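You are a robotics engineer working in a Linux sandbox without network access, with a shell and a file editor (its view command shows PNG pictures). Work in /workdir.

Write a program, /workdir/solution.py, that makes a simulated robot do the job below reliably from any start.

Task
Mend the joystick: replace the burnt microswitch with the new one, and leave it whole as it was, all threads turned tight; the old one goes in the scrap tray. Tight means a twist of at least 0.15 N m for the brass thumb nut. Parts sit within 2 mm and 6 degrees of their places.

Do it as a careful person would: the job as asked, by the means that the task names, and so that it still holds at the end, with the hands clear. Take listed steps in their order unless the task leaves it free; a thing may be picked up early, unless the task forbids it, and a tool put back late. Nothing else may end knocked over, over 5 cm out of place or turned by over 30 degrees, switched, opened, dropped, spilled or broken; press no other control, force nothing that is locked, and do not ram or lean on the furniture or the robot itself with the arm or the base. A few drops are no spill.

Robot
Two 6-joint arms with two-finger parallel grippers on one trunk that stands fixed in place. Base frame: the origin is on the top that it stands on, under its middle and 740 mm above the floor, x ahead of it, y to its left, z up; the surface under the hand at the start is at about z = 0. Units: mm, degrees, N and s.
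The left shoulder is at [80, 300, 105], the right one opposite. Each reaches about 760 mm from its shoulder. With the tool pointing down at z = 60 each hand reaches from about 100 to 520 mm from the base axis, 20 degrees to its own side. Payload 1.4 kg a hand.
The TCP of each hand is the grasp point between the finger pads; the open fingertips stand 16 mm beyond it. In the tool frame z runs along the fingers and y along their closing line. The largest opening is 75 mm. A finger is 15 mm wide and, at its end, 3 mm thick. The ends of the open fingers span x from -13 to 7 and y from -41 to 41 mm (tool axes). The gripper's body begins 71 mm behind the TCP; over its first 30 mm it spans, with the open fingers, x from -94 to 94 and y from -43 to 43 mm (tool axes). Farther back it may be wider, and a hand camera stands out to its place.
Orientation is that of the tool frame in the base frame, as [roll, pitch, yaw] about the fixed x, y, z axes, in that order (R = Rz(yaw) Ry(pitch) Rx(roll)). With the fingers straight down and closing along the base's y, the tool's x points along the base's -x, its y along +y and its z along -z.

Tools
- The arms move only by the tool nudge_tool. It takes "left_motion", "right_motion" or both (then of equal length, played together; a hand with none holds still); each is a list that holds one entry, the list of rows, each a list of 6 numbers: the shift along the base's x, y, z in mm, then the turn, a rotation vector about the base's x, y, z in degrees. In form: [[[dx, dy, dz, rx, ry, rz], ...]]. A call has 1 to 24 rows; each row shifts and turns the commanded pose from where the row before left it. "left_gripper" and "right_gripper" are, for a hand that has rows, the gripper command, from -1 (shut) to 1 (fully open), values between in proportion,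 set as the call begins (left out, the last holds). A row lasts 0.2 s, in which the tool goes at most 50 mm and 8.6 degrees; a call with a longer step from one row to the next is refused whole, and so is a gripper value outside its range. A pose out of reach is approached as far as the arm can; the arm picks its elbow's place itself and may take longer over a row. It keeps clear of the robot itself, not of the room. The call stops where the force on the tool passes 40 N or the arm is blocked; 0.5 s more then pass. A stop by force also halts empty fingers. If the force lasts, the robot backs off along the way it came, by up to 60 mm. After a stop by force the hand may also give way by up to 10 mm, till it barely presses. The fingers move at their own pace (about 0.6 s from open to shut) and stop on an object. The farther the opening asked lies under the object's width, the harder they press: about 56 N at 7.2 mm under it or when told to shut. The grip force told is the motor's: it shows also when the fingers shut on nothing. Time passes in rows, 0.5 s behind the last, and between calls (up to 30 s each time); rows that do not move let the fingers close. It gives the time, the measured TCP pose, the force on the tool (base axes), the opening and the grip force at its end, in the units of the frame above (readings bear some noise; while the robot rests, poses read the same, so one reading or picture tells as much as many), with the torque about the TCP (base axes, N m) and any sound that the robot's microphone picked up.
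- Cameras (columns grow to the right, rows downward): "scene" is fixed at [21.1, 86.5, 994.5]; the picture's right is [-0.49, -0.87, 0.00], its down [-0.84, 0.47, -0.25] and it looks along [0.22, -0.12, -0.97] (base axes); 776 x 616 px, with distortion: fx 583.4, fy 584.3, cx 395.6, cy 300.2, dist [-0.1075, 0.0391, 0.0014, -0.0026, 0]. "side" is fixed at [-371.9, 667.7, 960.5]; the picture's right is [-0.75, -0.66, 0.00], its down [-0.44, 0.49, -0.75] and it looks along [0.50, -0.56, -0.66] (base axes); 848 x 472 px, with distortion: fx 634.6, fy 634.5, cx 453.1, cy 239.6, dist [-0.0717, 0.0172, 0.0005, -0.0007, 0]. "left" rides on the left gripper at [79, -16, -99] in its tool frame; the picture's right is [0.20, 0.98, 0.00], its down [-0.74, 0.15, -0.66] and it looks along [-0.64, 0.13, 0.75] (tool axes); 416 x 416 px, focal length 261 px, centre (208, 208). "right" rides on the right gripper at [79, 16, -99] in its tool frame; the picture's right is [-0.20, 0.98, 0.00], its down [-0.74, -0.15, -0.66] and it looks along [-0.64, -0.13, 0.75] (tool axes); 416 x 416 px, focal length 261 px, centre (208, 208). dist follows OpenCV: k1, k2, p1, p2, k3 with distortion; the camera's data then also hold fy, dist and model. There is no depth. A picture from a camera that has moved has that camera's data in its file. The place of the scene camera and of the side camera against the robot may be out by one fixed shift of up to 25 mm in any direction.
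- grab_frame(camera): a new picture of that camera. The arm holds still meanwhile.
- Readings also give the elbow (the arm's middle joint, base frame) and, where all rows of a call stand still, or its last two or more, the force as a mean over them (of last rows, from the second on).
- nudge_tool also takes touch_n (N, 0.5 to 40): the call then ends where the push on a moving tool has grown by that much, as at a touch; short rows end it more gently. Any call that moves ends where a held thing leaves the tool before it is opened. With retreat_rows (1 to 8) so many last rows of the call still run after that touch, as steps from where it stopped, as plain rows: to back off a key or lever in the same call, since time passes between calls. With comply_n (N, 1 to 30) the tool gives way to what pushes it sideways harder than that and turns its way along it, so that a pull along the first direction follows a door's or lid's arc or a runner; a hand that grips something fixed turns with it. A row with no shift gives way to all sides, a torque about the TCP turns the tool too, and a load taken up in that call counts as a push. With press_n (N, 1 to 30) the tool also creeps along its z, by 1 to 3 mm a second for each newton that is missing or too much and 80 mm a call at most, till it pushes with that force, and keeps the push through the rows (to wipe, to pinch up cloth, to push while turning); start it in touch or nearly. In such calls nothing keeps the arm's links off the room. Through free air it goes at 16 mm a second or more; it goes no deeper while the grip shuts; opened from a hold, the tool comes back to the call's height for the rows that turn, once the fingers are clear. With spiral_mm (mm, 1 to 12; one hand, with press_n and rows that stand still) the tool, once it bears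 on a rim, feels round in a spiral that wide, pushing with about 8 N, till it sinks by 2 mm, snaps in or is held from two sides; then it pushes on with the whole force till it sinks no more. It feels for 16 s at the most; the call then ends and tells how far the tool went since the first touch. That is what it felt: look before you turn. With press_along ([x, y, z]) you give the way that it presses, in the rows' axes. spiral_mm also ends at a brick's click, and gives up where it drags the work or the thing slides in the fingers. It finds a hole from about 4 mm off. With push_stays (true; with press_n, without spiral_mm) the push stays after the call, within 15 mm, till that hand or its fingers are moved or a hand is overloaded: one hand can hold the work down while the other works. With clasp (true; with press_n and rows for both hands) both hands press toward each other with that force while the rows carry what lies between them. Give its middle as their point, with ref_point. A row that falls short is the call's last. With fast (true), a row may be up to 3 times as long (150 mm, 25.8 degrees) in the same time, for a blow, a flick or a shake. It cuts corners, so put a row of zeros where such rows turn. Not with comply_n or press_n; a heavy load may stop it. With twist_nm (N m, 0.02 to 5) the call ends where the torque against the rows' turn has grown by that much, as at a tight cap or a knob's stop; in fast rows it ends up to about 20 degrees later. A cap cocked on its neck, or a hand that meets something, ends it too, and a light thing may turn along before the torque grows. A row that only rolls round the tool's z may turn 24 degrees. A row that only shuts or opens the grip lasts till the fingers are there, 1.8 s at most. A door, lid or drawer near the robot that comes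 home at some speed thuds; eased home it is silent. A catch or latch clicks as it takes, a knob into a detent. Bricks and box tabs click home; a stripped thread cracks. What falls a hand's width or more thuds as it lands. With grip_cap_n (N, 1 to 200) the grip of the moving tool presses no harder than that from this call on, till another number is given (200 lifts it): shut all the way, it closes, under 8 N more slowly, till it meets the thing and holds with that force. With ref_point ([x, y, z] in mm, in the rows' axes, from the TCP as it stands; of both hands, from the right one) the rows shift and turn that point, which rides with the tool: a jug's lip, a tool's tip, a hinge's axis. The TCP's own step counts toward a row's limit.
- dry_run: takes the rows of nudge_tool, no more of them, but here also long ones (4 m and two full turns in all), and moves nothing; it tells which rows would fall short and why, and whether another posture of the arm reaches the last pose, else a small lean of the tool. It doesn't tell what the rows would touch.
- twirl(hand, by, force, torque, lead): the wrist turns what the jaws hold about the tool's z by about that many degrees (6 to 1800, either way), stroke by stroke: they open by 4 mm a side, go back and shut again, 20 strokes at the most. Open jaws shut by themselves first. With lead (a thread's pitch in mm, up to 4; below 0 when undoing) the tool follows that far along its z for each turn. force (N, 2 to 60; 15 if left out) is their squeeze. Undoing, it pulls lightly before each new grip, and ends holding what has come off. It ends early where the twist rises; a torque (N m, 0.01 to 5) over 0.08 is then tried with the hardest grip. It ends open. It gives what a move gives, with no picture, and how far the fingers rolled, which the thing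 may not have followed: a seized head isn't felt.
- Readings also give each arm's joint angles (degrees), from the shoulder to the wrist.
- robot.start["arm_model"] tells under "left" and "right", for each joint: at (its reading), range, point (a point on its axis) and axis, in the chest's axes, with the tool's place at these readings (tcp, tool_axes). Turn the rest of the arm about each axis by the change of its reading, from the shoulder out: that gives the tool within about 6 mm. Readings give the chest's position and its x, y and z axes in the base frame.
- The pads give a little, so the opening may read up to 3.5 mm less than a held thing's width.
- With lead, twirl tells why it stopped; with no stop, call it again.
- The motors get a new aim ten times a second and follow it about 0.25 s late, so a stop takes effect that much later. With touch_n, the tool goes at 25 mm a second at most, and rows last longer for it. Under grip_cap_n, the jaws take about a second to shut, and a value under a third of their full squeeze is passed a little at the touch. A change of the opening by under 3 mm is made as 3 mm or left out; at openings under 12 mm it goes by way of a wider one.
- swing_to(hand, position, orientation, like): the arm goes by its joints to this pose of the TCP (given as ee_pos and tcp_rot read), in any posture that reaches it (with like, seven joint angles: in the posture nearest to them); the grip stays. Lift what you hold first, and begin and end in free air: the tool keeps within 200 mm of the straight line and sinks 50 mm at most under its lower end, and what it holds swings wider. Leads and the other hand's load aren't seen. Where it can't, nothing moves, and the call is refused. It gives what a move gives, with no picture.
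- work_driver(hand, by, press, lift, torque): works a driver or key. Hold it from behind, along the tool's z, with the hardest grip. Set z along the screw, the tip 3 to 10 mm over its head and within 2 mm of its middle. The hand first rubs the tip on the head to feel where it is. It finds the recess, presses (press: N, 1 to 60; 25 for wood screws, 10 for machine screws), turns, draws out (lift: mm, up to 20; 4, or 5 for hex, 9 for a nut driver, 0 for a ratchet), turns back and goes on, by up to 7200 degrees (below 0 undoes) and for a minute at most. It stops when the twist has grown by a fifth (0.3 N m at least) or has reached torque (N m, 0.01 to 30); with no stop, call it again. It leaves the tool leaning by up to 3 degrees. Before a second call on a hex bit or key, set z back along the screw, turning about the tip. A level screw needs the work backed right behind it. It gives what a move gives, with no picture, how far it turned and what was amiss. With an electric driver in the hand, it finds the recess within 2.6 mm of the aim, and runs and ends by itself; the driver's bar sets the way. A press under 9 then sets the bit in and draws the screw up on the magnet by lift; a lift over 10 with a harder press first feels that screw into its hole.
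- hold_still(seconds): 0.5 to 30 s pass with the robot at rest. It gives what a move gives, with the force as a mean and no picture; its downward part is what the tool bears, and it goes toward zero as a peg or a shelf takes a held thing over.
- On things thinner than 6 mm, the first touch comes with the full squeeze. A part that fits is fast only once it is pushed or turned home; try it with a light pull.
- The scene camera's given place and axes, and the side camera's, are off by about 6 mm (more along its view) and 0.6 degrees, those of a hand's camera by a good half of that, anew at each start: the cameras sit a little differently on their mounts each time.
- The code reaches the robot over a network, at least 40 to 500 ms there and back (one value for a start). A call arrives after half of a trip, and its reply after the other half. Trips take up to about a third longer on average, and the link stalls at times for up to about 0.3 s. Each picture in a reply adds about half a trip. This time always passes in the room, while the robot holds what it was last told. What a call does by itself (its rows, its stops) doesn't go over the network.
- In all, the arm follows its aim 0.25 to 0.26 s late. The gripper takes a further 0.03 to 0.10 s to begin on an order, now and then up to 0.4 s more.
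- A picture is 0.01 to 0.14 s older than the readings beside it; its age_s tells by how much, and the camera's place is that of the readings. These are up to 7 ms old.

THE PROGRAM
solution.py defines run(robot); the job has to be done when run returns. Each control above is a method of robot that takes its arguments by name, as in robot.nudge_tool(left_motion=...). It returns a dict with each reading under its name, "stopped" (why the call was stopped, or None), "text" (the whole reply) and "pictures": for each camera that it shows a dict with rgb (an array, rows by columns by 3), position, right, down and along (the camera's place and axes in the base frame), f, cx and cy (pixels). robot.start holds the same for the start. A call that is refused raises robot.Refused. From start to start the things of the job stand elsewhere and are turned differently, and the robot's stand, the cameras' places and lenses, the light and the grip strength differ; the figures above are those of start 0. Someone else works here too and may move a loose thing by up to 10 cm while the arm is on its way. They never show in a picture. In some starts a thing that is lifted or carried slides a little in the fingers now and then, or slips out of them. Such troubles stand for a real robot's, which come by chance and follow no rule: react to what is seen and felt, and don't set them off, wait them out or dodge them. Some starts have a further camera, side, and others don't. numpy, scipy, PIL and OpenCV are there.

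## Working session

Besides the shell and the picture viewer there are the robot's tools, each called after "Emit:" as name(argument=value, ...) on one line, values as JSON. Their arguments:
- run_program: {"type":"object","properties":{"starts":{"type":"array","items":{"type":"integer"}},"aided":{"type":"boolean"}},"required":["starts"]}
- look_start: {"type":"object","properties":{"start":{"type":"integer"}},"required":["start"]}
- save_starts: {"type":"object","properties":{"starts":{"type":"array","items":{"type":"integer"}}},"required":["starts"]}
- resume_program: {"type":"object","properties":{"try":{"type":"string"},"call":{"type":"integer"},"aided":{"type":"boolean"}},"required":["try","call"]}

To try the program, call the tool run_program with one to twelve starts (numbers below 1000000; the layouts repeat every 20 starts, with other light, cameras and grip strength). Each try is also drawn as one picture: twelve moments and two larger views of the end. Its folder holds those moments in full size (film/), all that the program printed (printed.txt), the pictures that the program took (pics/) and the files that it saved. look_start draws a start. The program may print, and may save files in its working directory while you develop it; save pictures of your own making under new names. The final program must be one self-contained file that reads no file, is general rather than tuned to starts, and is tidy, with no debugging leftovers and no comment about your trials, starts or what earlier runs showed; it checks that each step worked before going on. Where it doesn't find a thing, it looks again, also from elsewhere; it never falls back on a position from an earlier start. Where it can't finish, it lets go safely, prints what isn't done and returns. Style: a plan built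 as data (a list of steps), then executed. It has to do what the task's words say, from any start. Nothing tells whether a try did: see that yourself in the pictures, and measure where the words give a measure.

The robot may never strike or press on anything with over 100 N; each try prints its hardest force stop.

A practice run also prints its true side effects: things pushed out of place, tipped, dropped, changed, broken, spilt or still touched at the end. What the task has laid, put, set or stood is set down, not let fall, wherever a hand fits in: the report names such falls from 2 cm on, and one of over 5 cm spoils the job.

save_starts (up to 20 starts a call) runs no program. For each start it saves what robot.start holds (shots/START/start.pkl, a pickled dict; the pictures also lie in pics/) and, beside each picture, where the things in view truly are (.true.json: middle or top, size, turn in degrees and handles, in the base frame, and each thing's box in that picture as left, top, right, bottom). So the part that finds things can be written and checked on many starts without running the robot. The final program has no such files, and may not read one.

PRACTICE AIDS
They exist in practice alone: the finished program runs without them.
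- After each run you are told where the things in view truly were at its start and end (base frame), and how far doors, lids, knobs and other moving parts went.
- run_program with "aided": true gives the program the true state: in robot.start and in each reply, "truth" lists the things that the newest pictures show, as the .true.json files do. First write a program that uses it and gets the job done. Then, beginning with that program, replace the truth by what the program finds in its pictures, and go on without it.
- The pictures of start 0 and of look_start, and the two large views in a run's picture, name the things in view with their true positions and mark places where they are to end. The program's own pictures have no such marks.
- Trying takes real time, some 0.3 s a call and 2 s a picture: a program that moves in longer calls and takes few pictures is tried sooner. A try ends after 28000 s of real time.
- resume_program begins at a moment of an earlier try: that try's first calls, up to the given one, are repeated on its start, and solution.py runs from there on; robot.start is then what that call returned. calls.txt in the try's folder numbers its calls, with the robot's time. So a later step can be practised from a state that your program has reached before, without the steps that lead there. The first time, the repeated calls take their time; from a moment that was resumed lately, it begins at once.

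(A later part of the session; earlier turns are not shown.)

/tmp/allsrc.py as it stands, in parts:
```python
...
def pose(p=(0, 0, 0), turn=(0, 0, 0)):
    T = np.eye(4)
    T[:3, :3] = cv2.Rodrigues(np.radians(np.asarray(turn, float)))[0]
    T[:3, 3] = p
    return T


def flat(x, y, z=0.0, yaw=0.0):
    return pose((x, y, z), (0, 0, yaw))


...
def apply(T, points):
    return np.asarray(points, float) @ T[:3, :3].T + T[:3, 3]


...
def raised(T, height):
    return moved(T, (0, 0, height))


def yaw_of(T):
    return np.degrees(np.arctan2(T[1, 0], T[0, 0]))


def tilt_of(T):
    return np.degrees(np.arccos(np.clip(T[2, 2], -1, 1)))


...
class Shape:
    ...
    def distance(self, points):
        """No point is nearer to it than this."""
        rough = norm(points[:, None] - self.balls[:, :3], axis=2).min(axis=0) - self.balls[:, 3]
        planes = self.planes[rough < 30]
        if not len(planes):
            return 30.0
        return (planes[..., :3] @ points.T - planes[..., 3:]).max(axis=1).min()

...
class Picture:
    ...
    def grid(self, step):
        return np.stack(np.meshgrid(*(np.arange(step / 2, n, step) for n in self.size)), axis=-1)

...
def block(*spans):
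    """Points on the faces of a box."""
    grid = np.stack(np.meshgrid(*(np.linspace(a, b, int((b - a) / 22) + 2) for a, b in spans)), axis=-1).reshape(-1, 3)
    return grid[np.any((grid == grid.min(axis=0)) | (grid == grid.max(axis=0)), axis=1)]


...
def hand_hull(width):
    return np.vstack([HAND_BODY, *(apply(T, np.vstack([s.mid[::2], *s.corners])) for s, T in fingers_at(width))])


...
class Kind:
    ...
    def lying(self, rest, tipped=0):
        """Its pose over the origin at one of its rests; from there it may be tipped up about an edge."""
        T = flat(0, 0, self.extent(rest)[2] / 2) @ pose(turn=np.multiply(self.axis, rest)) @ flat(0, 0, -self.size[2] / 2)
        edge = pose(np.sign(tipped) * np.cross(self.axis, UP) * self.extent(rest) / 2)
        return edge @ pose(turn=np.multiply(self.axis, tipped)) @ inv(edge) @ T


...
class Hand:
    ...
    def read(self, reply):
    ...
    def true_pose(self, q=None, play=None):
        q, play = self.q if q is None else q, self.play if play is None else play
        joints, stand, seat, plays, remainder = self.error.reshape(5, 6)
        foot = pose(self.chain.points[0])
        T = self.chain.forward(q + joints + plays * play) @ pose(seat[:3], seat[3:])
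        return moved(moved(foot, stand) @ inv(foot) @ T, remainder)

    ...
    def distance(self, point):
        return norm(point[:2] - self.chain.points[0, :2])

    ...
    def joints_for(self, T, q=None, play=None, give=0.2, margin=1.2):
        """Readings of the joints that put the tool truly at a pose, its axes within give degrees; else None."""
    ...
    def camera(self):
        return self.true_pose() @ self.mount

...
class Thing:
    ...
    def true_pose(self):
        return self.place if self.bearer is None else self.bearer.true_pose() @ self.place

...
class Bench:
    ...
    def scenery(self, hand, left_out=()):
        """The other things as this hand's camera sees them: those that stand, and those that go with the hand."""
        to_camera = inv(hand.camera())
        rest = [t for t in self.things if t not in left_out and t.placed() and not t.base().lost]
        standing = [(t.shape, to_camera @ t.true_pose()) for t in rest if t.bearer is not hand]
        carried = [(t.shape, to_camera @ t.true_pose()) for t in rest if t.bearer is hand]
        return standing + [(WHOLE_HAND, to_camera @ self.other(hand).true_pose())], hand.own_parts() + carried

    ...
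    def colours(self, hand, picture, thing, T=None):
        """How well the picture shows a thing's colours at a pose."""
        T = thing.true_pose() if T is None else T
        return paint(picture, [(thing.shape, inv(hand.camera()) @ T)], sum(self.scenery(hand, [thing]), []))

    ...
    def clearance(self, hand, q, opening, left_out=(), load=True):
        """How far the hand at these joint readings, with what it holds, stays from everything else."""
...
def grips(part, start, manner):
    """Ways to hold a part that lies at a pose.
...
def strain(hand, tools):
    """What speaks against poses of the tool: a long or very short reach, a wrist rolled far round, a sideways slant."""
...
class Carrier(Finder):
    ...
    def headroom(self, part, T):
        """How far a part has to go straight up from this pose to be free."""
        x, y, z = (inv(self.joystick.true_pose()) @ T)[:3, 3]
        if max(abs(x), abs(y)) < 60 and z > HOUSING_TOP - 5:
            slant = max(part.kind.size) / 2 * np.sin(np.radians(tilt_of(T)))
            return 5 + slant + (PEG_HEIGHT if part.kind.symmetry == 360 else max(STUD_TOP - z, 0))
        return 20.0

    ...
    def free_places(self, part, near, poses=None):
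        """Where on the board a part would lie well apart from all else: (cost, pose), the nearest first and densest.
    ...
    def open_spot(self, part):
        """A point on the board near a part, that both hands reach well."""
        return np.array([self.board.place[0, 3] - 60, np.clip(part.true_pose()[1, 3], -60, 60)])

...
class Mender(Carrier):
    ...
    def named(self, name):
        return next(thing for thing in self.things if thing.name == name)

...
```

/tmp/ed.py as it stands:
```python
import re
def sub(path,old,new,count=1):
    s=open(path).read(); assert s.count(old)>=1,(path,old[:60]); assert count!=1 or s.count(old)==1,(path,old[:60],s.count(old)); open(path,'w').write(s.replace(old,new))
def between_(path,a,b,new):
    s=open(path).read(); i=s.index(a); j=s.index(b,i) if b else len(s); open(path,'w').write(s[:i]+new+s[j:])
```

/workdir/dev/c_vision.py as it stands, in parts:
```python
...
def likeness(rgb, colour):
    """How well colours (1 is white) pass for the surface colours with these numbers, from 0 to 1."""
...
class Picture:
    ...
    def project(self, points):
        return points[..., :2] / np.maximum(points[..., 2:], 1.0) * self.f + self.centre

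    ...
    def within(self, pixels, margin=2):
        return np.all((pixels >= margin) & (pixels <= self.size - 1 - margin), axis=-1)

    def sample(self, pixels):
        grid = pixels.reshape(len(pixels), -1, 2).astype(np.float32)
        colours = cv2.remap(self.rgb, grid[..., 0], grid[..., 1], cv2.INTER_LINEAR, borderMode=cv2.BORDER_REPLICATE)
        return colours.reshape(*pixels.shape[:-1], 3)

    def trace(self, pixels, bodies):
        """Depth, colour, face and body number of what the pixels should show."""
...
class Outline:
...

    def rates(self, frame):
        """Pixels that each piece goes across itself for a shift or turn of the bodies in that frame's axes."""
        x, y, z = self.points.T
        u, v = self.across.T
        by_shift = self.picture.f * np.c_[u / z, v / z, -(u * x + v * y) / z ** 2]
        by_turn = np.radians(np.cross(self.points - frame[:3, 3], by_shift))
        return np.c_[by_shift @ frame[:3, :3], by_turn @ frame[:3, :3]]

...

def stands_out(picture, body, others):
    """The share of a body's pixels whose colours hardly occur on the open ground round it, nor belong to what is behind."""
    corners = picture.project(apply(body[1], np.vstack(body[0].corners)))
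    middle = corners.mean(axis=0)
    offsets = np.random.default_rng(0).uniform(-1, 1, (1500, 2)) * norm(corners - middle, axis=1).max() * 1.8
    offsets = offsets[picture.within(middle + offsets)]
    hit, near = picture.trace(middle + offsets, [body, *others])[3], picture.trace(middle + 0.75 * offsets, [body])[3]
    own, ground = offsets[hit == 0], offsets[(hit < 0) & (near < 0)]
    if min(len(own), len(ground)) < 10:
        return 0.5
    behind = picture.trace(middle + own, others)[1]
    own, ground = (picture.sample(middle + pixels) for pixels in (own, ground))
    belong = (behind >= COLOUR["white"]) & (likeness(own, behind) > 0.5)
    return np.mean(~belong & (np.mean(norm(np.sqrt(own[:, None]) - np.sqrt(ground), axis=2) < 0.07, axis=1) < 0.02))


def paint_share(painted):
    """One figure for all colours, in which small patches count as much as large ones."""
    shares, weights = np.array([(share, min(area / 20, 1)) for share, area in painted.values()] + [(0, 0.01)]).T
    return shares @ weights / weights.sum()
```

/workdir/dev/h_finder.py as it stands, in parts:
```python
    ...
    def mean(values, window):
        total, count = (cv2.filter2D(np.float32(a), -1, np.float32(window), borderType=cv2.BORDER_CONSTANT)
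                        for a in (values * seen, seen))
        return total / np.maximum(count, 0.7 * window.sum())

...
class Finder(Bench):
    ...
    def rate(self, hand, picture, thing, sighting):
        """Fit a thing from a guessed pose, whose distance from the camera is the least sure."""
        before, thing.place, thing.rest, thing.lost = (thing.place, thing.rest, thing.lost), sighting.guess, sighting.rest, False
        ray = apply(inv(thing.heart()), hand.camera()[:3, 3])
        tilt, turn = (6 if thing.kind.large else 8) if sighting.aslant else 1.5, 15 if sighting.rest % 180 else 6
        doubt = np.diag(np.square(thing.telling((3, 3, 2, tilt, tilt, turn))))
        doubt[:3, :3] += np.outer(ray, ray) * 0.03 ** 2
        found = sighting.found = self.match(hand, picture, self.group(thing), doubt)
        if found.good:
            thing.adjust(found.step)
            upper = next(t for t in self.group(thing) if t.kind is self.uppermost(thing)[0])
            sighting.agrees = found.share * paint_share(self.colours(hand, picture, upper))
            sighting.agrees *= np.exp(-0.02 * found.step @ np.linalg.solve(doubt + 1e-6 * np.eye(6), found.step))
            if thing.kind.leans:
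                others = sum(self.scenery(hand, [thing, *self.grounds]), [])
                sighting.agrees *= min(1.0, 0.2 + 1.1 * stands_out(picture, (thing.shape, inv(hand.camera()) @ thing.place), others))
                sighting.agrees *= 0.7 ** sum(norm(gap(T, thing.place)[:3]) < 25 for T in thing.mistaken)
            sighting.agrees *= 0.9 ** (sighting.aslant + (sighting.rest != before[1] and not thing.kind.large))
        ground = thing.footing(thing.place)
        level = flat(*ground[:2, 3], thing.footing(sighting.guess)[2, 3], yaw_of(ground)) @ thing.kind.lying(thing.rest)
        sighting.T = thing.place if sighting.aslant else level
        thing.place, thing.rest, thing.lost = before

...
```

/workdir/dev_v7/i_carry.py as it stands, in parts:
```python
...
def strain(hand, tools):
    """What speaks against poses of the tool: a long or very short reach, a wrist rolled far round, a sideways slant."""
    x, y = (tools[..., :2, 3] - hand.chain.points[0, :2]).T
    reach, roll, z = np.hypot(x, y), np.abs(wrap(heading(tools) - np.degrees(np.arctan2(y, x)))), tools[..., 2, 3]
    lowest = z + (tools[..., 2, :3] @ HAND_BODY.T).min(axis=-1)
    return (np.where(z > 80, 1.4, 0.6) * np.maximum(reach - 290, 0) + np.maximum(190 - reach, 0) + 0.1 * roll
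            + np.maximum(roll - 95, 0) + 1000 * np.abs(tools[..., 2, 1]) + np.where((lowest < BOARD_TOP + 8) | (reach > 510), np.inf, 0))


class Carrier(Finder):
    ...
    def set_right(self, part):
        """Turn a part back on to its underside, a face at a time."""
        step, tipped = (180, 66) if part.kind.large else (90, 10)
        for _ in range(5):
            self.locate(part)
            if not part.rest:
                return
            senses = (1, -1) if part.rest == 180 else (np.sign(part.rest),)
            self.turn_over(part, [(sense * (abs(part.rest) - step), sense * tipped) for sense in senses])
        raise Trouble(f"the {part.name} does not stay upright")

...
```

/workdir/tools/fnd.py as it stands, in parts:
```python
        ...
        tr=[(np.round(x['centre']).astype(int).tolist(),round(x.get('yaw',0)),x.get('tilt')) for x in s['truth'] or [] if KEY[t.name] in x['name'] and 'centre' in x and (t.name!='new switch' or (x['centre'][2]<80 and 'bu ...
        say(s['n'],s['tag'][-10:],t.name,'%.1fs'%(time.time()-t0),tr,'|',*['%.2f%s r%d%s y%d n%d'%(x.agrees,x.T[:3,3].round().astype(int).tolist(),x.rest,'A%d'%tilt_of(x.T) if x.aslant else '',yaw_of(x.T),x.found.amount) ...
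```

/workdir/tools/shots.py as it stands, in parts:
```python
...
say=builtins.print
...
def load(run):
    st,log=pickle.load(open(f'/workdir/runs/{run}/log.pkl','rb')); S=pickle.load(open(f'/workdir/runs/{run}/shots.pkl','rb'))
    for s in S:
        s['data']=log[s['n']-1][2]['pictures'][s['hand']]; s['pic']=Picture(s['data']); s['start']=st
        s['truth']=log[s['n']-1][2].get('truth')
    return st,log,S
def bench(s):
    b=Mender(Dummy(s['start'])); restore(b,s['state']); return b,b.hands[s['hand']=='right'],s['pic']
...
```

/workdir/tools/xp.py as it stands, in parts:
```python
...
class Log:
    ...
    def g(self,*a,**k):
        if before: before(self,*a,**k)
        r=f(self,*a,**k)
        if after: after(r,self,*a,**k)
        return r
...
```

```bash
cd /workdir && export OMP_NUM_THREADS=1; cat > /tmp/v4.py <<'E'
__name__='x'
exec(open('/workdir/tools/shots.py').read())
import glob
RACK=block((-100, -82), (-45, 45), (-80, -58))
for run in ['021_start304','021_start400','021_start414']+[g.split('/')[-1] for g in glob.glob('/workdir/runs/020_start[34]??')]:
    try: st,log,S=load(run)
    except Exception as e: continue
    out=[]
    for s in S:
        try: b,h,pic=bench(s)
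        except Exception: continue
        for n in range(s['n'],min(s['n']+6,len(log))):
            k,a,r=log[n]
            if k=='grab_frame': break
            if h.name+'_motion' not in a: continue
            h.read(r); T=h.true_pose(); lo=apply(T,RACK)[:,2].min()
            if lo<22: out.append((n+1,round(lo),round(tilt_of(T@pose(turn=(180,0,0)))),round(np.degrees(np.arcsin(T[2,1]))),round(T[2,3]),float(h.force[2]),'!' if 'leant' in r['text'] or r['stopped'] else ''))
    say(run,out[:40])
E
python /tmp/v4.py | cut -c1-1600;  grep -c RESULT runs/021_start304/dev.txt; grep RESULT runs/021_start304/dev.txt runs/021_start4*/dev.txt | cut -c1-200 | head -24
```

```text
021_start304 [(88, 17, 40, 0, 36, -0.1, ''), (89, 13, 40, 0, 33, 0.2, ''), (90, 18, 39, 0, 37, -0.7, ''), (91, 18, 39, 0, 37, -1.3, ''), (153, 11, 40, 0, 31, 0.5, ''), (154, 9, 40, 0, 29, 1.0, ''), (155, 12, 40, 0, 32, -0.7, ''), (156, 13, 40, 0, 33, -0.8, ''), (187, 10, 40, 0, 30, 2.5, ''), (189, 11, 40, 0, 30, 3.5, ''), (191, 12, 40, 0, 31, 5.0, ''), (192, 11, 40, 0, 31, 4.6, ''), (193, 12, 40, 0, 32, 4.0, ''), (194, 11, 40, 0, 32, 6.3, ''), (225, 7, 43, -1, 34, 0.6, ''), (226, 2, 44, 0, 29, 0.4, ''), (227, 1, 44, 0, 29, 2.3, ''), (228, 1, 44, 0, 29, 0.0, ''), (229, 1, 44, 0, 29, -0.1, ''), (230, 21, 44, -1, 49, 0.0, ''), (369, 18, 40, 0, 39, -0.4, ''), (370, 13, 41, -1, 36, 1.8, ''), (371, 14, 42, -1, 39, -0.8, ''), (372, 15, 42, -2, 39, -0.7, ''), (392, 12, 41, 0, 34, -1.1, ''), (393, 11, 41, 0, 33, 1.5, ''), (394, 14, 41, 0, 35, -1.1, ''), (395, 14, 41, 0, 35, -0.2, ''), (443, 16, 40, -1, 36, 0.6, ''), (444, 14, 40, 0, 34, 1.0, ''), (445, 16, 40, 0, 37, -0.5, ''), (446, 17, 40, 0, 37, -0.4, ''), (483, 21, 41, 0, 44, 5.6, ''), (484, 19, 41, 2, 41, 2.8, ''), (493, 20, 41, 0, 43, 4.5, ''), (495, 16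, 41, 1, 37, 2.4, ''), (497, 12, 41, 1, 35, 2.4, ''), (498, 14, 41, 1, 36, 2.6, ''), (499, 15, 41, 1, 37, 4.4, ''), (500, 14, 40, 0, 35, 2.7, '')]
021_start400 [(310, 21, 74, 0, 102, 0.8, ''), (311, 19, 74, 0, 99, 1.6, '!'), (386, 21, 74, 0, 101, 0.4, ''), (387, 16, 74, 1, 97, 1.7, ''), (388, 15, 74, 1, 96, 1.1, ''), (402, 18, 40, 0, 38, 2.3, ''), (403, 17, 40, 0, 38, 6.1, ''), (405, 17, 40, 0, 38, 6.1, ''), (407, 17, 40, 1, 38, 8.3, ''), (408, 16, 40, 1, 38, 8.6, ''), (409, 18, 40, 0, 38, 7.2, ''), (410, 16, 41, 1, 38, 9.7, ''), (411, 17, 41, 2, 40, 0.5, ''), (423, 19, 40, 0, 38, 0.7, ''), (424, 17, 41, 0, 39, 8.2, ''), (426, 18, 40, 0, 38, 6.3, ''), (428, 18, 40, 0, 38, 7.0, ''), (429, 18, 40, 0, 38, 5.6, ''), (430, 17, 40, 1, 38, 6.8, ''), (431, 14, 41, 2, 38, 8.7, ''), (432, 16, 41, 3, 40, 0.0, ''), (444, 19, 40, 0, 39, 3.1, ''), (445, 17, 41, 1, 38, 7.2, ''), (447, 17, 41, 0, 39, 8.2, ''), (449, 18, 40, 0, 39, 8.3, ''), (450, 18, 40, 0, 38, 8.4, ''), (451, 18, 40, 0, 38, 8.8, ''), (452, 18, 40, 1, 38, 7.9, ''), (453, 19, 41, 1, 40, 0.4, ''), (465, 20, 40, 0, 39, 0.1, ''), (466, 10, 40, 0, 30, 0.5, ''), (468, 10, 40, 0, 31, -0.8, ''), (488, 17, 40, 0, 37, 0.3, ''), (489, 11, 41, -1, 32, 4.2, ''), (491, 10, 40, 0, 30, 6.8, ''), (493, 11, 40, 1, 32, 9.1, ''), (494, 11, 40, 0, 30, 8.5, ''), (495, 11, 40, 0, 30, 6.1, ''), (496, 10, 40, 0, 30, 7.1, ''), (538, 17, 40, 0, 37, 0.2, '')]
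021_start414 [(236, 22, 40, 0, 41, 2.9, ''), (237, 20, 41, 1, 42, 10.3, ''), (239, 20, 40, 1, 41, 12.8, ''), (241, 21, 40, 0, 42, 13.6, ''), (242, 21, 40, 0, 41, 12.6, ''), (243, 21, 40, 0, 41, 12.2, ''), (244, 18, 41, 2, 41, 14.1, ''), (245, 19, 41, 2, 42, 0.3, ''), (246, 20, 41, 2, 43, 0.0, ''), (266, 17, 74, -1, 98, 1.0, ''), (285, 21, 56, 0, 71, 1.5, ''), (286, 19, 57, 0, 72, 5.3, ''), (299, 22, 40, 0, 42, 8.1, ''), (300, 20, 41, 1, 42, 18.8, ''), (302, 21, 40, 0, 40, 18.4, ''), (304, 22, 40, 0, 42, 16.9, ''), (305, 21, 40, 0, 41, 19.3, ''), (306, 22, 39, 0, 40, 16.3, ''), (307, 19, 40, 2, 40, 16.8, ''), (308, 20, 40, 2, 42, 0.8, ''), (309, 20, 40, 2, 42, 1.6, ''), (318, 22, 40, 0, 42, 8.6, ''), (319, 20, 41, 1, 42, 17.3, ''), (321, 21, 40, 0, 41, 18.3, ''), (323, 22, 40, 0, 43, 17.5, ''), (324, 22, 40, 0, 42, 16.1, ''), (325, 22, 40, 0, 41, 17.3, ''), (326, 21, 40, 1, 41, 16.5, ''), (327, 21, 40, 1, 42, 0.2, ''), (338, 20, 41, 1, 43, 16.1, ''), (340, 21, 40, 0, 41, 16.2, ''), (342, 21, 40, 0, 41, 18.6, ''), (343, 22, 40, 0, 41, 15.6, ''), (344, 22, 40, 0, 41, 16.2, ''), (345, 19, 40, 2, 41, 18.7, ''), (346, 20, 41, 2, 43, 0.6, ''), (347, 20, 41, 2, 42, 3.3, ''), (426, 21, 74, 7, 106, 0.6, '!'), (427, 22, 74, 8, 106, 1.0, '!'), (428, 21, 74, 8, 106, 1.4, '!')]
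16
runs/021_start304/dev.txt:RESULT left nut expected 90 [271. -26.  22.] found -90 [222.  57. 107.] False [('brass ', [283.0, -24.0, 22.0], 45.0, 90), ('brass ', [248.0, 45.0, 128.0], -90.0, 0)]
runs/021_start304/dev.txt:RESULT left nut expected -90 [213. 115.  22.] found -90 [280. -17.  22.] False [('brass ', [283.0, -24.0, 22.0], 45.0, 90), ('brass ', [249.0, 45.0, 128.0], -90.0, 0)]
runs/021_start304/dev.txt:RESULT left nut expected 0 [278. -29.  10.] found 0 [285. -26.  10.] False [('brass ', [283.0, -26.0, 17.0], 157.0, 0), ('brass ', [249.0, 45.0, 128.0], -90.0, 0)]
runs/021_start304/dev.txt:RESULT left nut expected 90 [236. -29.  22.] found 90 [231. -32.  22.] False [('brass ', [223.0, -34.0, 22.0], 91.0, 90), ('brass ', [249.0, 45.0, 128.0], -90.0, 0)]
runs/021_start304/dev.txt:RESULT left nut expected 0 [242. -44.  10.] found 0 [244. -42.  10.] False [('brass ', [243.0, -43.0, 17.0], -146.0, 0), ('brass ', [249.0, 45.0, 128.0], -90.0, 0)]
runs/021_start304/dev.txt:RESULT left nut expected 0 [245. -44.  10.] found 0 [244. -43.  10.] False [('brass ', [243.0, -43.0, 17.0], -146.0, 0), ('brass ', [249.0, 45.0, 128.0], -90.0, 0)]
runs/021_start304/dev.txt:RESULT left nut expected 0 [245. -44.  10.] found 0 [245. -44.  10.] False [('brass ', [243.0, -43.0, 17.0], -146.0, 0), ('brass ', [249.0, 45.0, 128.0], -90.0, 0)]
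runs/021_start304/dev.txt:RESULT left nut expected 0 [245. -44.  10.] found 0 [246. -44.  10.] False [('brass ', [243.0, -43.0, 17.0], -146.0, 0), ('brass ', [249.0, 45.0, 128.0], -90.0, 0)]
runs/021_start304/dev.txt:RESULT left nut expected 90 [221. -45.  22.] found 90 [221. -43.  22.] False [('brass ', [226.0, -43.0, 22.0], -91.0, 90), ('brass ', [249.0, 45.0, 128.0], -90.0, 0)]
runs/021_start304/dev.txt:RESULT left nut expected 180 [238. -44.  22.] found 180 [241. -43.  23.] False [('brass ', [239.0, -42.0, 17.0], -106.0, 180), ('brass ', [249.0, 45.0, 128.0], -90.0, 0)]
runs/021_start304/dev.txt:RESULT left nut expected -90 [282. -31.  22.] found -90 [285. -32.  22.] False [('brass ', [279.0, -25.0, 22.0], -136.0, 90), ('brass ', [249.0, 45.0, 128.0], -90.0, 0)]
runs/021_start304/dev.txt:RESULT left nut expected 0 [267. -44.  10.] found 0 [268. -46.  10.] False [('brass ', [266.0, -45.0, 17.0], -9.0, 0), ('brass ', [250.0, 45.0, 128.0], -89.0, 0)]
runs/021_start304/dev.txt:RESULT left nut expected 0 [267. -46.  10.] found 0 [267. -46.  10.] False [('brass ', [266.0, -45.0, 17.0], -9.0, 0), ('brass ', [250.0, 45.0, 128.0], -89.0, 0)]
runs/021_start304/dev.txt:RESULT left nut expected 0 [267. -47.  10.] found 0 [267. -47.  10.] False [('brass ', [266.0, -45.0, 17.0], -9.0, 0), ('brass ', [250.0, 45.0, 128.0], -89.0, 0)]
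runs/021_start304/dev.txt:RESULT left nut expected 0 [267. -47.  10.] found 0 [267. -46.  10.] False [('brass ', [266.0, -45.0, 17.0], -9.0, 0), ('brass ', [250.0, 45.0, 128.0], -89.0, 0)]
runs/021_start304/dev.txt:RESULT left nut expected 0 [267. -46.  10.] found 0 [267. -46.  10.] False [('brass ', [266.0, -45.0, 17.0], -9.0, 0), ('brass ', [250.0, 45.0, 128.0], -89.0, 0)]
runs/021_start400/dev.txt:RESULT link board expected 180 [275. 215.  17.] found 180 [285. 222.  17.] False [('link b', [285.0, 221.0, 13.0], 46.0, 180)]
runs/021_start400/dev.txt:RESULT link board expected 0 [274. 220.  10.] found 0 [248. 231.  10.] False [('link b', [249.0, 229.0, 13.0], 43.0, 0)]
runs/021_start400/dev.txt:RESULT dust guard expected 0 [ 387. -114.   10.] found 180 [ 329. -151.   18.] False [('dust g', [330.0, -150.0, 14.0], -111.0, 180)]
runs/021_start400/dev.txt:RESULT dust guard expected 180 [ 328. -151.   18.] found 180 [ 329. -151.   18.] False [('dust g', [330.0, -150.0, 14.0], -111.0, 180)]
runs/021_start400/dev.txt:RESULT gate plate expected 180 [347.  93.  19.] found 180 [348.  79.  19.] False [('gate p', [350.0, 79.0, 15.0], -90.0, 180)]
runs/021_start400/dev.txt:RESULT gate plate expected 180 [359. 111.  19.] found 180 [362. 111.  19.] False [('gate p', [363.0, 110.0, 15.0], 89.0, 180)]
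runs/021_start414/dev.txt:RESULT link board expected 0 [386. 226.  10.] found 0 [386. 226.  10.] False [('link b', [385.0, 222.0, 13.0], -45.0, 0)]
runs/021_start414/dev.txt:RESULT link board expected 0 [386. 226.  10.] found 0 [386. 226.  10.] False [('link b', [385.0, 222.0, 13.0], -45.0, 0)]
```

```bash
cd /workdir && export OMP_NUM_THREADS=1; cat > /tmp/v3.py <<'E'
import sys; A=sys.argv[:]
__name__='x'
exec(open('/workdir/tools/shots.py').read())
import collections
st,log,S=load(A[1])
s=[s for s in S if s['n']<=int(A[2])][-1]; b,h,pic=bench(s); t=b.named(A[3]); say(s['n'],s['tag'],t.place[:3,3],t.bearer,[(x.name,x.true_pose()[:3,3].round()) for x in b.things if x.bearer is None])
def why(hand,part,T,grip,room):
    tool,give=T@grip.T,0.3
    if strain(hand,tool)==np.inf: return 'strain'
    low=hand.joints_for(tool,give=give,margin=3)
    if low is None: return 'ik'
    high=hand.joints_for(raised(tool,b.headroom(part,T)),low,give=give+1)
    if high is None: return 'ikhigh'
    if b.board.shape.distance(apply(inv(b.board.place)@tool,hand_hull(grip.opening)))<.5: return 'board'
    c=[b.clearance(hand,q,grip.opening,[part,b.board],load=False) for q in (low,high)]
    if min(c)>=room: return 'ok'
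    global WRIST_BALL
    W=WRIST_BALL; WRIST_BALL=W*0; c2=b.clearance(hand,low,grip.opening,[part,b.board],load=False); WRIST_BALL=W
    return 'ball' if c2>=room else 'clear'
lean=lambda T: round(np.degrees(np.arcsin(-T[2,0])))
for rest in (0,180):
 t.rest=rest; P0=t.place; t.place=flat(*P0[:2,3],10,yaw_of(P0))@t.kind.lying(rest)
 poses=[t.kind.lying(180-rest,k*66) for k in (1,-1)]; P=b.free_places(t,b.open_spot(t),poses); say(rest,len(P))
 for hand in b.hands:
  G=list(grips(t,t.place,1)); say(hand.name,collections.Counter((lean(t.place@g.T),why(hand,t,t.place,g,.8)) for g in G))
  G=[g for g in G if why(hand,t,t.place,g,.8)=='ok' and g.opening>65]
  say('  goals',len(G),collections.Counter((lean(t.place@g.T),lean(p@g.T),why(hand,t,p,g,8)) for g in G for _,p in P[::5] if strain(hand,p@g.T)<900))
 t0=time.time(); w=b.way(t,P,None,8,None,1); say(w and (w[0].name,w[2][:3,3]),time.time()-t0); t.place=P0
E
python /tmp/v3.py 022_start400 301 "link board" | cut -c1-1200
```

```text
301 park/set_down [311.8  152.95   9.99] None [("robot's stand", array([0., 0., 0.])), ('board', array([323., -12.,  -0.])), ('room beyond the board', array([323., -11.,   0.])), ('joystick', array([248., -11.,  10.])), ('scrap tray', array([ 241., -229.,   10.])), ('new switch', array([196., 152.,  10.])), ('link board', array([312., 153.,  10.])), ('gate plate', array([364.,   5.,  10.])), ('dust guard', array([ 327., -131.,   10.])), ('left nut', array([252., 110.,  10.])), ('right nut', array([219.,  43.,  93.]))]
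0 520
left Counter({(-32, 'ik'): 12, (-25, 'ik'): 8, (10, 'ok'): 6, (25, 'ok'): 6, (-10, 'ok'): 6, (10, 'ik'): 6, (25, 'ik'): 6, (-10, 'ik'): 6, (40, 'ik'): 6, (-25, 'ok'): 4, (40, 'ok'): 4, (40, 'clear'): 2})
  goals 13 Counter()
right Counter({(40, 'strain'): 10, (-32, 'strain'): 10, (10, 'strain'): 8, (25, 'strain'): 8, (-10, 'strain'): 8, (-25, 'strain'): 8, (10, 'ik'): 4, (25, 'ik'): 2, (-10, 'ok'): 2, (-25, 'clear'): 2, (-32, 'clear'): 2, (25, 'ok'): 2, (-10, 'ik'): 2, (-25, 'ik'): 2, (40, 'ok'): 2})
  goals 3 Counter({(40, -74, 'ik'): 6, (40, -74, 'clear'): 1})
None 0.7347161769866943
180 520
left Counter({(-32, 'ik'): 10, (-25, 'ik'): 8, (10, 'ok'): 6, (25, 'ok'): 6, (-10, 'ok'): 6, (10, 'ik'): 6, (25, 'ik'): 6, (-10, 'ik'): 6, (40, 'ik'): 6, (-25, 'ok'): 4, (40, 'ok'): 4, (40, 'clear'): 2, (-32, 'ikhigh'): 2})
  goals 13 Counter()
right Counter({(40, 'strain'): 10, (-32, 'strain'): 10, (10, 'strain'): 8, (25, 'strain'): 8, (-10, 'strain'): 8, (-25, 'strain'): 8, (10, 'ik'): 4, (25, 'ik'): 2, (-10, 'ok'): 2, (-25, 'clear'): 2, (-32, 'clear'): 2, (25, 'ok'): 2, (-10, 'ik'): 2, (-25, 'ik'): 2, (40, 'ok'): 2})
  goals 3 Counter({(40, -74, 'ik'): 6, (40, -74, 'clear'): 1})
None 0.7581915855407715
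```

```bash
cd /workdir && export OMP_NUM_THREADS=1; cat > /tmp/ed2.py <<'E'
exec(open('/tmp/ed.py').read())
p='dev/c_vision.py'
between_(p,'def stands_out(','def paint_share','''def stands_out(picture, body, others):
    """The share of a body's pixels whose colours hardly occur round it on the same background, nor belong to that."""
    corners = picture.project(apply(body[1], np.vstack(body[0].corners)))
    middle = corners.mean(axis=0)
    offsets = np.random.default_rng(0).uniform(-1, 1, (1500, 2)) * norm(corners - middle, axis=1).max() * 1.8
    offsets = offsets[picture.within(middle + offsets)]
    own = picture.trace(middle + offsets, [body, *others])[3] == 0
    around = picture.trace(middle + 0.75 * offsets, [body])[3] < 0
    if min(own.sum(), around.sum()) < 10:
        return 0.5
    _, colour, _, behind = picture.trace(middle + offsets, others)
    rgb, same = picture.sample(middle + offsets), behind[own, None] == behind[around]
    alike = same & (norm(np.sqrt(rgb[own, None]) - np.sqrt(rgb[around]), axis=2) < 0.07)
    belong = (colour >= COLOUR["white"]) & (colour != COLOUR["orange"]) & (likeness(rgb, colour) > 0.5)
    return np.mean(~belong[own] & (alike.sum(axis=1) <= 0.02 * same.sum(axis=1)))


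''')
sub(p,'''    def rates(self, frame):
        """Pixels''','''    def contrast(self):
        """The usual step in colour across the pieces that part two colours; a thin line makes none."""
        steps = np.array([2.0, 3.0, 4.0, 5.0, 6.0])[:, None] * self.across[:, None]
        sides = [np.median(np.sqrt(self.picture.sample(self.at[:, None] + side * steps)), axis=1) for side in (1, -1)]
        return np.median(np.r_[norm(sides[0] - sides[1], axis=1)[self.colours[0] != self.colours[1]], 0])

    def rates(self, frame):
        """Pixels''')
p='dev/h_finder.py'
sub(p,'''                others = sum(self.scenery(hand, [thing, *self.grounds]), [])
''','''                others = sum(self.scenery(hand, [thing, self.beyond]), [])
''')
sub(p,'''                sighting.agrees *= 0.7 **''','''                sighting.so=stands_out(picture, (thing.shape, inv(hand.camera()) @ thing.place), others)
                sighting.agrees *= 0.7 **''')
p='dev/i_carry.py'
sub(p,'(lowest < BOARD_TOP + 8)','(lowest < BOARD_TOP + 2)')
sub(p,'else (90, 10)','else (90, 13)')
sub('tools/fnd.py',"y%d n%d'%(","y%d n%d s%.2f c%.2f'%(")
sub('tools/fnd.py',"x.found.amount) for","x.found.amount,getattr(x,'so',9),x.found.outline.contrast()) for")
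E
python /tmp/ed2.py; (timeout 300 python tools/fnd.py 022_start1208 link 175 177 179 181 183 210 212;  timeout 300 python tools/fnd.py 021_start304 nut 96 101 103; python /tmp/v3.py 022_start400 301 "link board" | grep -v '^left\|^right' ) 2>&1 | cut -c1-330 & (timeout 400 python tools/fnd.py 022_start202 burnt 176 178 180 185 188 190 195 197 2>&1 | cut -c1-330;  python tools/shots.py 022_start202 4 1 "(0,0,416,416)" 176 178 180 185 188 190 195 197) > /tmp/o2; wait; cat /tmp/o2
```

```text
175 ocate/find link board 2.0s [([248, -60, 101], -91, 0)] | 0.55[250, -62, 97] r0A0 y0 n50 s0.90 c0.46 0.21[159, -120, 0] r0 y-89 n51 s0.32 c0.04
177 close_look link board 1.3s [([248, -60, 101], -91, 0)] | 0.20[248, -63, 98] r0A0 y0 n62 s0.44 c0.50
179 close_look link board 1.9s [([248, -60, 101], -91, 0)] | 0.49[247, -63, 98] r0A0 y0 n65 s0.56 c0.31
181 close_look link board 1.4s [([248, -60, 101], -91, 0)] |
183 close_look link board 1.8s [([248, -60, 101], -91, 0)] | 0.59[250, -60, 98] r0A1 y1 n21 s0.96 c0.69
210 close_look link board 2.5s [([248, -60, 101], -91, 0)] | 0.46[247, -62, 99] r0A0 y0 n60 s0.53 c0.30
212 close_look link board 1.7s [([248, -60, 101], -91, 0)] | 0.58[119, 234, 0] r0 y89 n48 s0.81 c0.06 0.40[97, 214, 53] r0A33 y90 n33 s0.90 c0.07 0.30[119, 196, 7] r180 y89 n40 s0.33 c0.03
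96 close_look left nut 2.7s [([283, -24, 22], 45, 90), ([248, 45, 128], -90, 0)] | 0.66[289, -26, 22] r90 y-134 n10 s0.99 c0.35
101 find left nut 2.7s [([283, -24, 22], 45, 90), ([248, 45, 128], -90, 0)] |
103 close_look left nut 2.0s [([283, -24, 22], 45, 90), ([248, 45, 128], -90, 0)] | 0.20[223, 93, 102] r90A93 y-89 n6 s0.43 c0.22
301 park/set_down [311.8  152.95   9.99] None [("robot's stand", array([0., 0., 0.])), ('board', array([323., -12.,  -0.])), ('room beyond the board', array([323., -11.,   0.])), ('joystick', array([248., -11.,  10.])), ('scrap tray', array([ 241., -229.,   10.])), ('new switch', array([196., 152.,  10.])), ('link board', array(
0 520
  goals 13 Counter()
  goals 3 Counter({(40, -74, 'ik'): 6, (40, -74, 'clear'): 1})
None 0.8016276359558105
180 520
  goals 13 Counter()
  goals 3 Counter({(40, -74, 'ik'): 6, (40, -74, 'clear'): 1})
None 0.8746740818023682
176 ocate/find burnt switch 9.7s [([246, -107, 19], 52, 180)] | 0.25[268, -93, 28] r-90 y-53 n12 s0.27 c0.18 0.35[276, -78, 24] r180 y-10 n5 s0.44 c0.39
178 close_look burnt switch 12.4s [([246, -107, 19], 52, 180)] |
180 close_look burnt switch 13.4s [([246, -107, 19], 52, 180)] | 0.30[205, -108, 10] r0 y-91 n21 s0.35 c0.35 0.21[205, -123, 20] r180 y89 n18 s0.42 c0.32
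185 ocate/find burnt switch 11.2s [([246, -107, 19], 52, 180)] | 0.55[248, -107, 24] r180 y66 n20 s0.72 c0.25 0.44[236, -95, 28] r90 y-32 n17 s0.62 c0.25
188 close_look burnt switch 12.3s [([246, -107, 19], 52, 180)] |
190 close_look burnt switch 12.5s [([246, -107, 19], 52, 180)] | 0.49[215, -78, 14] r90 y152 n6 s0.59 c0.51 0.32[207, -68, 0] r0 y108 n4 s0.81 c0.57
195 close_look burnt switch 10.5s [([246, -107, 19], 52, 180)] |
197 close_look burnt switch 10.9s [([246, -107, 19], 52, 180)] | 0.23[247, -99, 24] r180 y70 n31 s0.76 c0.31 0.22[261, -69, 10] r0 y0 n17 s1.00 c0.43 0.31[216, -80, 14] r90 y163 n7 s0.34 c0.53
```

View /workdir/out/m.png

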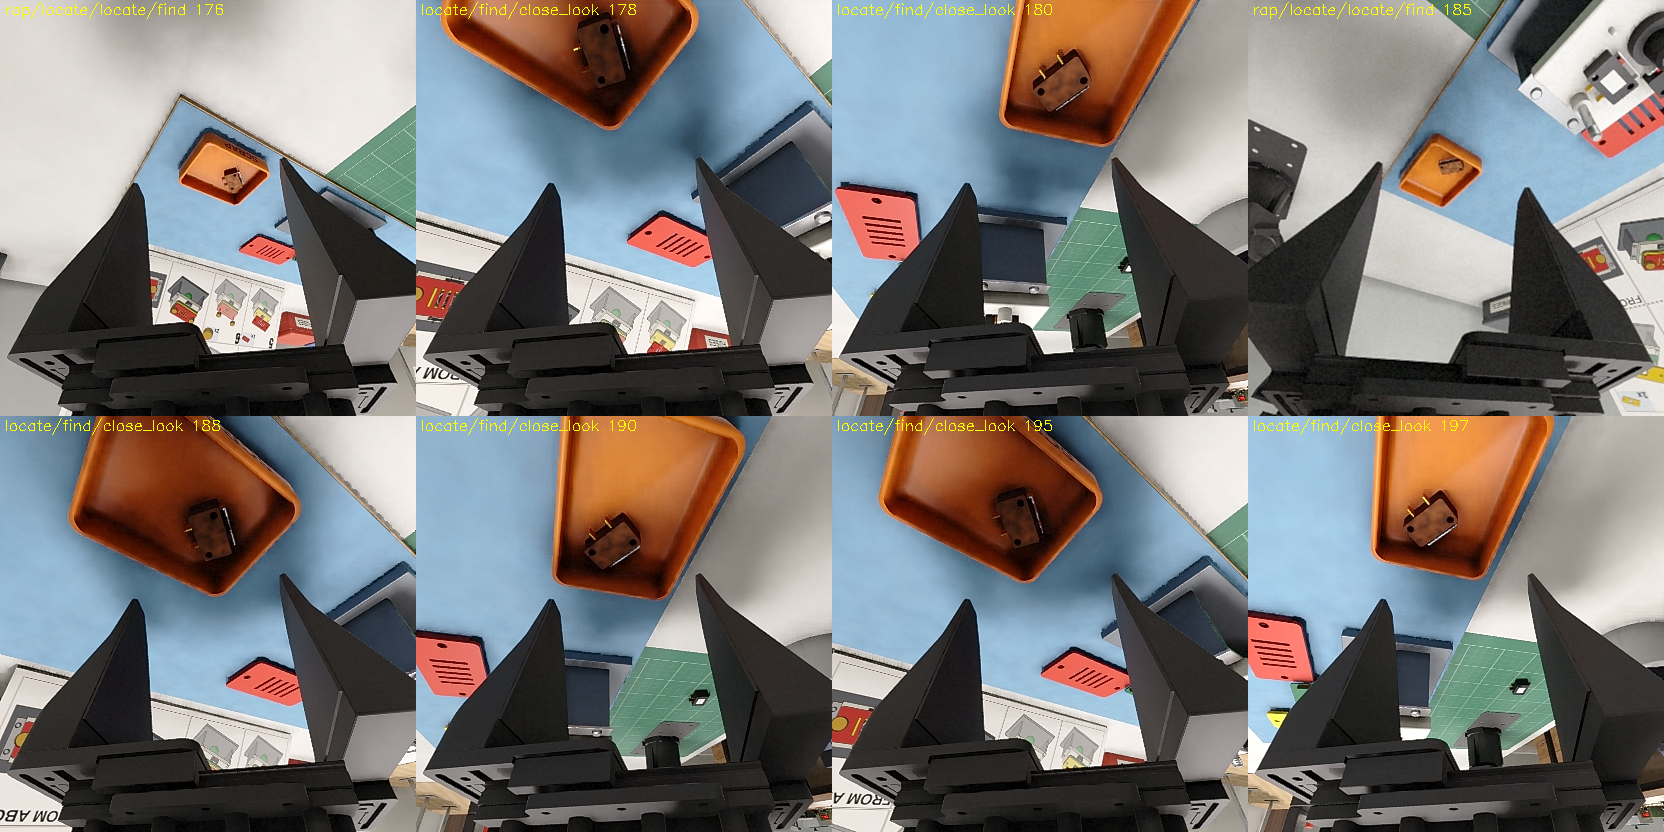

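```bash
cd /workdir && export OMP_NUM_THREADS=1; cat > /tmp/v5.py <<'E'
__name__='x'
exec(open('/workdir/tools/shots.py').read())
import glob
for run in ['022_start202','022_start108','022_start119','022_start1113','022_start1101','022_start200','022_start211','022_start1213','021_start202','021_start213','021_start112']:
    try: st,log,S=load(run)
    except Exception as e: continue
    out=[]
    sel=[s for s in S if s['tag'].endswith('scrap')][-1:]+[s for s in S if 'scrap/fetch/pick' in s['tag']][:1]
    for s in sel:
        b,h,pic=bench(s); t=b.named('burnt switch')
        px=pic.grid(1).reshape(-1,2)[::3]
        _,col,_,body=pic.trace(px,[(t.shape,inv(h.camera())@t.true_pose()),*sum(b.scenery(h,[t]),[])])
        for name in ('brown','orange'):
            rgb=pic.sample(px[col==COLOUR[name]][:30000]) if (col==COLOUR[name]).sum()>20 else None
            if rgb is None: continue
            hsv=cv2.cvtColor(rgb.reshape(-1,1,3),cv2.COLOR_RGB2HSV).reshape(-1,3); sat=hsv[:,1]*hsv[:,2]/(hsv[:,2]+.05)
            out.append('%s h%d s%s v%s'%(name[:2],np.median(hsv[:,0]),np.percentile(sat,[10,50,90]).round(2),np.percentile(hsv[:,2],[10,50,90]).round(2)))
    say(run[4:],*out)
E
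python /tmp/v5.py & cat > /tmp/v6.py <<'E'
exec(open('/tmp/v3.py').read().split('for rest in')[0])
t.rest=180; t.place=flat(*t.place[:2,3],10,yaw_of(t.place))@t.kind.lying(180)
poses=[t.kind.lying(0,k*66) for k in (1,-1)]; P=b.free_places(t,b.open_spot(t),poses); H=b.free_places(t,b.open_spot(t)); say(len(P),len(H))
for hand in b.hands:
  G=[g for g in grips(t,t.place,1) if g.opening>65 and lean(t.place@g.T) in(40,-32)]
  for g in G:
    c=collections.Counter((lean(p@g.T),why(hand,t,p,g,8)) for _,p in P[::2] if strain(hand,p@g.T)<900)
    if c: say(hand.name,lean(t.place@g.T),g.T[:3,3].round(),dict(c),'| pick',dict(collections.Counter(why(hand,t,p,g,.8) for _,p in H[::2])))
E
python /tmp/v6.py 022_start400 301 "link board" | tail -n +2| cut -c1-400; wait
```

```text
520 260
left 40 [ 0. 49. -8.] {(-74, 'ik'): 187, (-74, 'clear'): 45} | pick {'ik': 116, 'strain': 14}
right 40 [ 0. 49. -8.] {(-74, 'ik'): 29, (-74, 'clear'): 5} | pick {'strain': 100, 'clear': 9, 'ball': 1, 'ik': 12, 'ok': 8}
start202 br h13 s[0.29 0.48 0.61] v[0.03 0.09 0.15]
start108 br h20 s[0.58 0.67 0.76] v[0.12 0.31 0.54] or h22 s[0.65 0.84 0.89] v[0.36 0.57 0.74] br h17 s[0.32 0.56 0.65] v[0.06 0.13 0.28] or h24 s[0.19 0.82 0.89] v[0.34 0.52 0.75]
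start119 br h14 s[0.38 0.6  0.78] v[0.04 0.12 0.23] or h20 s[0.61 0.81 0.86] v[0.23 0.39 0.61] br h16 s[0.18 0.39 0.53] v[0.02 0.06 0.13] or h22 s[0.53 0.83 0.88] v[0.25 0.49 0.73]
start1113 br h17 s[0.26 0.59 0.69] v[0.02 0.19 0.31] or h19 s[0.67 0.82 0.86] v[0.23 0.42 0.55] br h17 s[0.31 0.55 0.64] v[0.05 0.12 0.24] or h24 s[0.58 0.83 0.9 ] v[0.34 0.58 0.81]
start1101 br h14 s[0.37 0.64 0.72] v[0.04 0.17 0.29] or h16 s[0.49 0.84 0.89] v[0.16 0.44 0.59] br h14 s[0.3  0.53 0.64] v[0.05 0.1  0.21] or h24 s[0.67 0.86 0.91] v[0.35 0.77 0.85]
start200 br h14 s[0.35 0.64 0.82] v[0.03 0.21 0.37] or h17 s[0.65 0.85 0.89] v[0.3  0.51 0.78] br h13 s[0.35 0.5  0.63] v[0.04 0.07 0.14] or h20 s[0.38 0.85 0.9 ] v[0.24 0.5  0.78]
start211 br h11 s[0.19 0.55 0.7 ] v[0.01 0.1  0.18] or h13 s[0.66 0.82 0.86] v[0.19 0.33 0.56] br h14 s[0.46 0.61 0.71] v[0.06 0.12 0.21]
start1213 br h14 s[0.16 0.59 0.71] v[0.01 0.15 0.23] or h15 s[0.68 0.82 0.86] v[0.18 0.34 0.44] br h14 s[0.29 0.49 0.61] v[0.03 0.08 0.15] or h19 s[0.76 0.86 0.89] v[0.29 0.47 0.65]
start202 br h13 s[0.26 0.49 0.61] v[0.03 0.09 0.19] or h208 s[0.36 0.37 0.37] v[0.56 0.58 0.62]
start213 br h16 s[0.28 0.6  0.68] v[0.02 0.18 0.28] or h17 s[0.66 0.82 0.86] v[0.24 0.43 0.58] br h16 s[0.26 0.5  0.61] v[0.05 0.1  0.2 ] or h23 s[0.48 0.84 0.89] v[0.29 0.55 0.83]
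start112 br h14 s[0.26 0.55 0.68] v[0.02 0.11 0.18] or h14 s[0.6  0.81 0.85] v[0.15 0.33 0.53] br h16 s[0.32 0.45 0.55] v[0.03 0.06 0.12]
```

```bash
cd /workdir && export OMP_NUM_THREADS=1; cat > /tmp/v6.py <<'E'
exec(open('/tmp/v3.py').read().split('for rest in')[0])
t.rest=180; t.place=flat(*t.place[:2,3],10,yaw_of(t.place))@t.kind.lying(180)
for tp in eval(A[4]):
 poses=[t.kind.lying(0,k*tp) for k in (1,-1)]; P=b.free_places(t,b.open_spot(t),poses); H=b.free_places(t,b.open_spot(t)); say(tp,len(P),len(H))
 for hand in b.hands:
  G=[g for g in grips(t,t.place,1) if g.opening>65 and lean(t.place@g.T) in(40,-32,25,-25) and g.T[1,3]>0]
  for g in G:
    c=collections.Counter((lean(p@g.T),why(hand,t,p,g,8)) for _,p in P if strain(hand,p@g.T)<900)
    if c: say('  ',hand.name,lean(t.place@g.T),g.T[:3,3].round(),dict(c),'| pick',dict(collections.Counter(why(hand,t,p,g,.8) for _,p in H)))
E
python /tmp/v6.py 022_start400 301 "link board" "[66,72]" | tail -n +2| cut -c1-400 > /tmp/o1 & python /tmp/v6.py 022_start400 301 "link board" "[77]" | tail -n +2| cut -c1-400 >/tmp/o2; wait; cat /tmp/o1 /tmp/o2
```

```text
66 520 260
   left 40 [ 0. 49. -8.] {(-74, 'ik'): 187, (-74, 'clear'): 45} | pick {'ik': 116, 'clear': 73, 'ok': 43, 'strain': 28}
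   right 40 [ 0. 49. -8.] {(-74, 'ik'): 29, (-74, 'clear'): 5} | pick {'strain': 197, 'clear': 28, 'ok': 19, 'ball': 1, 'ik': 15}
72 520 260
   left -32 [ 0. 48. -9.] {(76, 'clear'): 34, (76, 'ik'): 127, (76, 'ok'): 71} | pick {'ik': 156, 'ok': 21, 'clear': 50, 'ikhigh': 3, 'ball': 2, 'strain': 28}
   left 40 [ 0. 49. -8.] {(-68, 'ik'): 187, (-68, 'ok'): 12, (-68, 'clear'): 32, (-68, 'ball'): 1} | pick {'ik': 116, 'clear': 73, 'ok': 43, 'strain': 28}
   right -32 [ 0. 48. -9.] {(76, 'clear'): 12, (76, 'ik'): 23, (76, 'ok'): 1} | pick {'strain': 198, 'clear': 10, 'ik': 45, 'ok': 6, 'ball': 1}
   right 40 [ 0. 49. -8.] {(-68, 'ik'): 31, (-68, 'clear'): 5} | pick {'strain': 197, 'clear': 28, 'ok': 19, 'ball': 1, 'ik': 15}
77 520 260
   left -25 [ 0. 46. -9.] {(78, 'clear'): 34, (78, 'ik'): 122, (78, 'ok'): 76} | pick {'ik': 129, 'clear': 58, 'ok': 41, 'ikhigh': 1, 'ball': 3, 'strain': 28}
   left -32 [ 0. 48. -9.] {(71, 'ball'): 1, (71, 'ik'): 116, (71, 'ok'): 95, (71, 'clear'): 20} | pick {'ik': 156, 'ok': 21, 'clear': 50, 'ikhigh': 3, 'ball': 2, 'strain': 28}
   left 25 [ 0. 46. -9.] {(-78, 'ik'): 187, (-78, 'clear'): 44, (-78, 'ball'): 1} | pick {'ik': 116, 'clear': 50, 'ok': 66, 'strain': 28}
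   left 40 [ 0. 49. -8.] {(-63, 'ik'): 187, (-63, 'ok'): 20, (-63, 'clear'): 17, (-63, 'ball'): 8} | pick {'ik': 116, 'clear': 73, 'ok': 43, 'strain': 28}
   right -25 [ 0. 46. -9.] {(78, 'ik'): 28, (78, 'clear'): 11, (78, 'ok'): 1} | pick {'strain': 200, 'clear': 10, 'ik': 41, 'ok': 8, 'ikhigh': 1}
   right -32 [ 0. 48. -9.] {(71, 'ik'): 27, (71, 'ok'): 7, (71, 'clear'): 6} | pick {'strain': 198, 'clear': 10, 'ik': 45, 'ok': 6, 'ball': 1}
   right 25 [ 0. 46. -9.] {(-78, 'ik'): 36, (-78, 'clear'): 4} | pick {'strain': 200, 'clear': 18, 'ok': 29, 'ik': 13}
   right 40 [ 0. 49. -8.] {(-63, 'ik'): 35, (-63, 'ok'): 1, (-63, 'clear'): 2, (-63, 'ball'): 2} | pick {'strain': 197, 'clear': 28, 'ok': 19, 'ball': 1, 'ik': 15}
```

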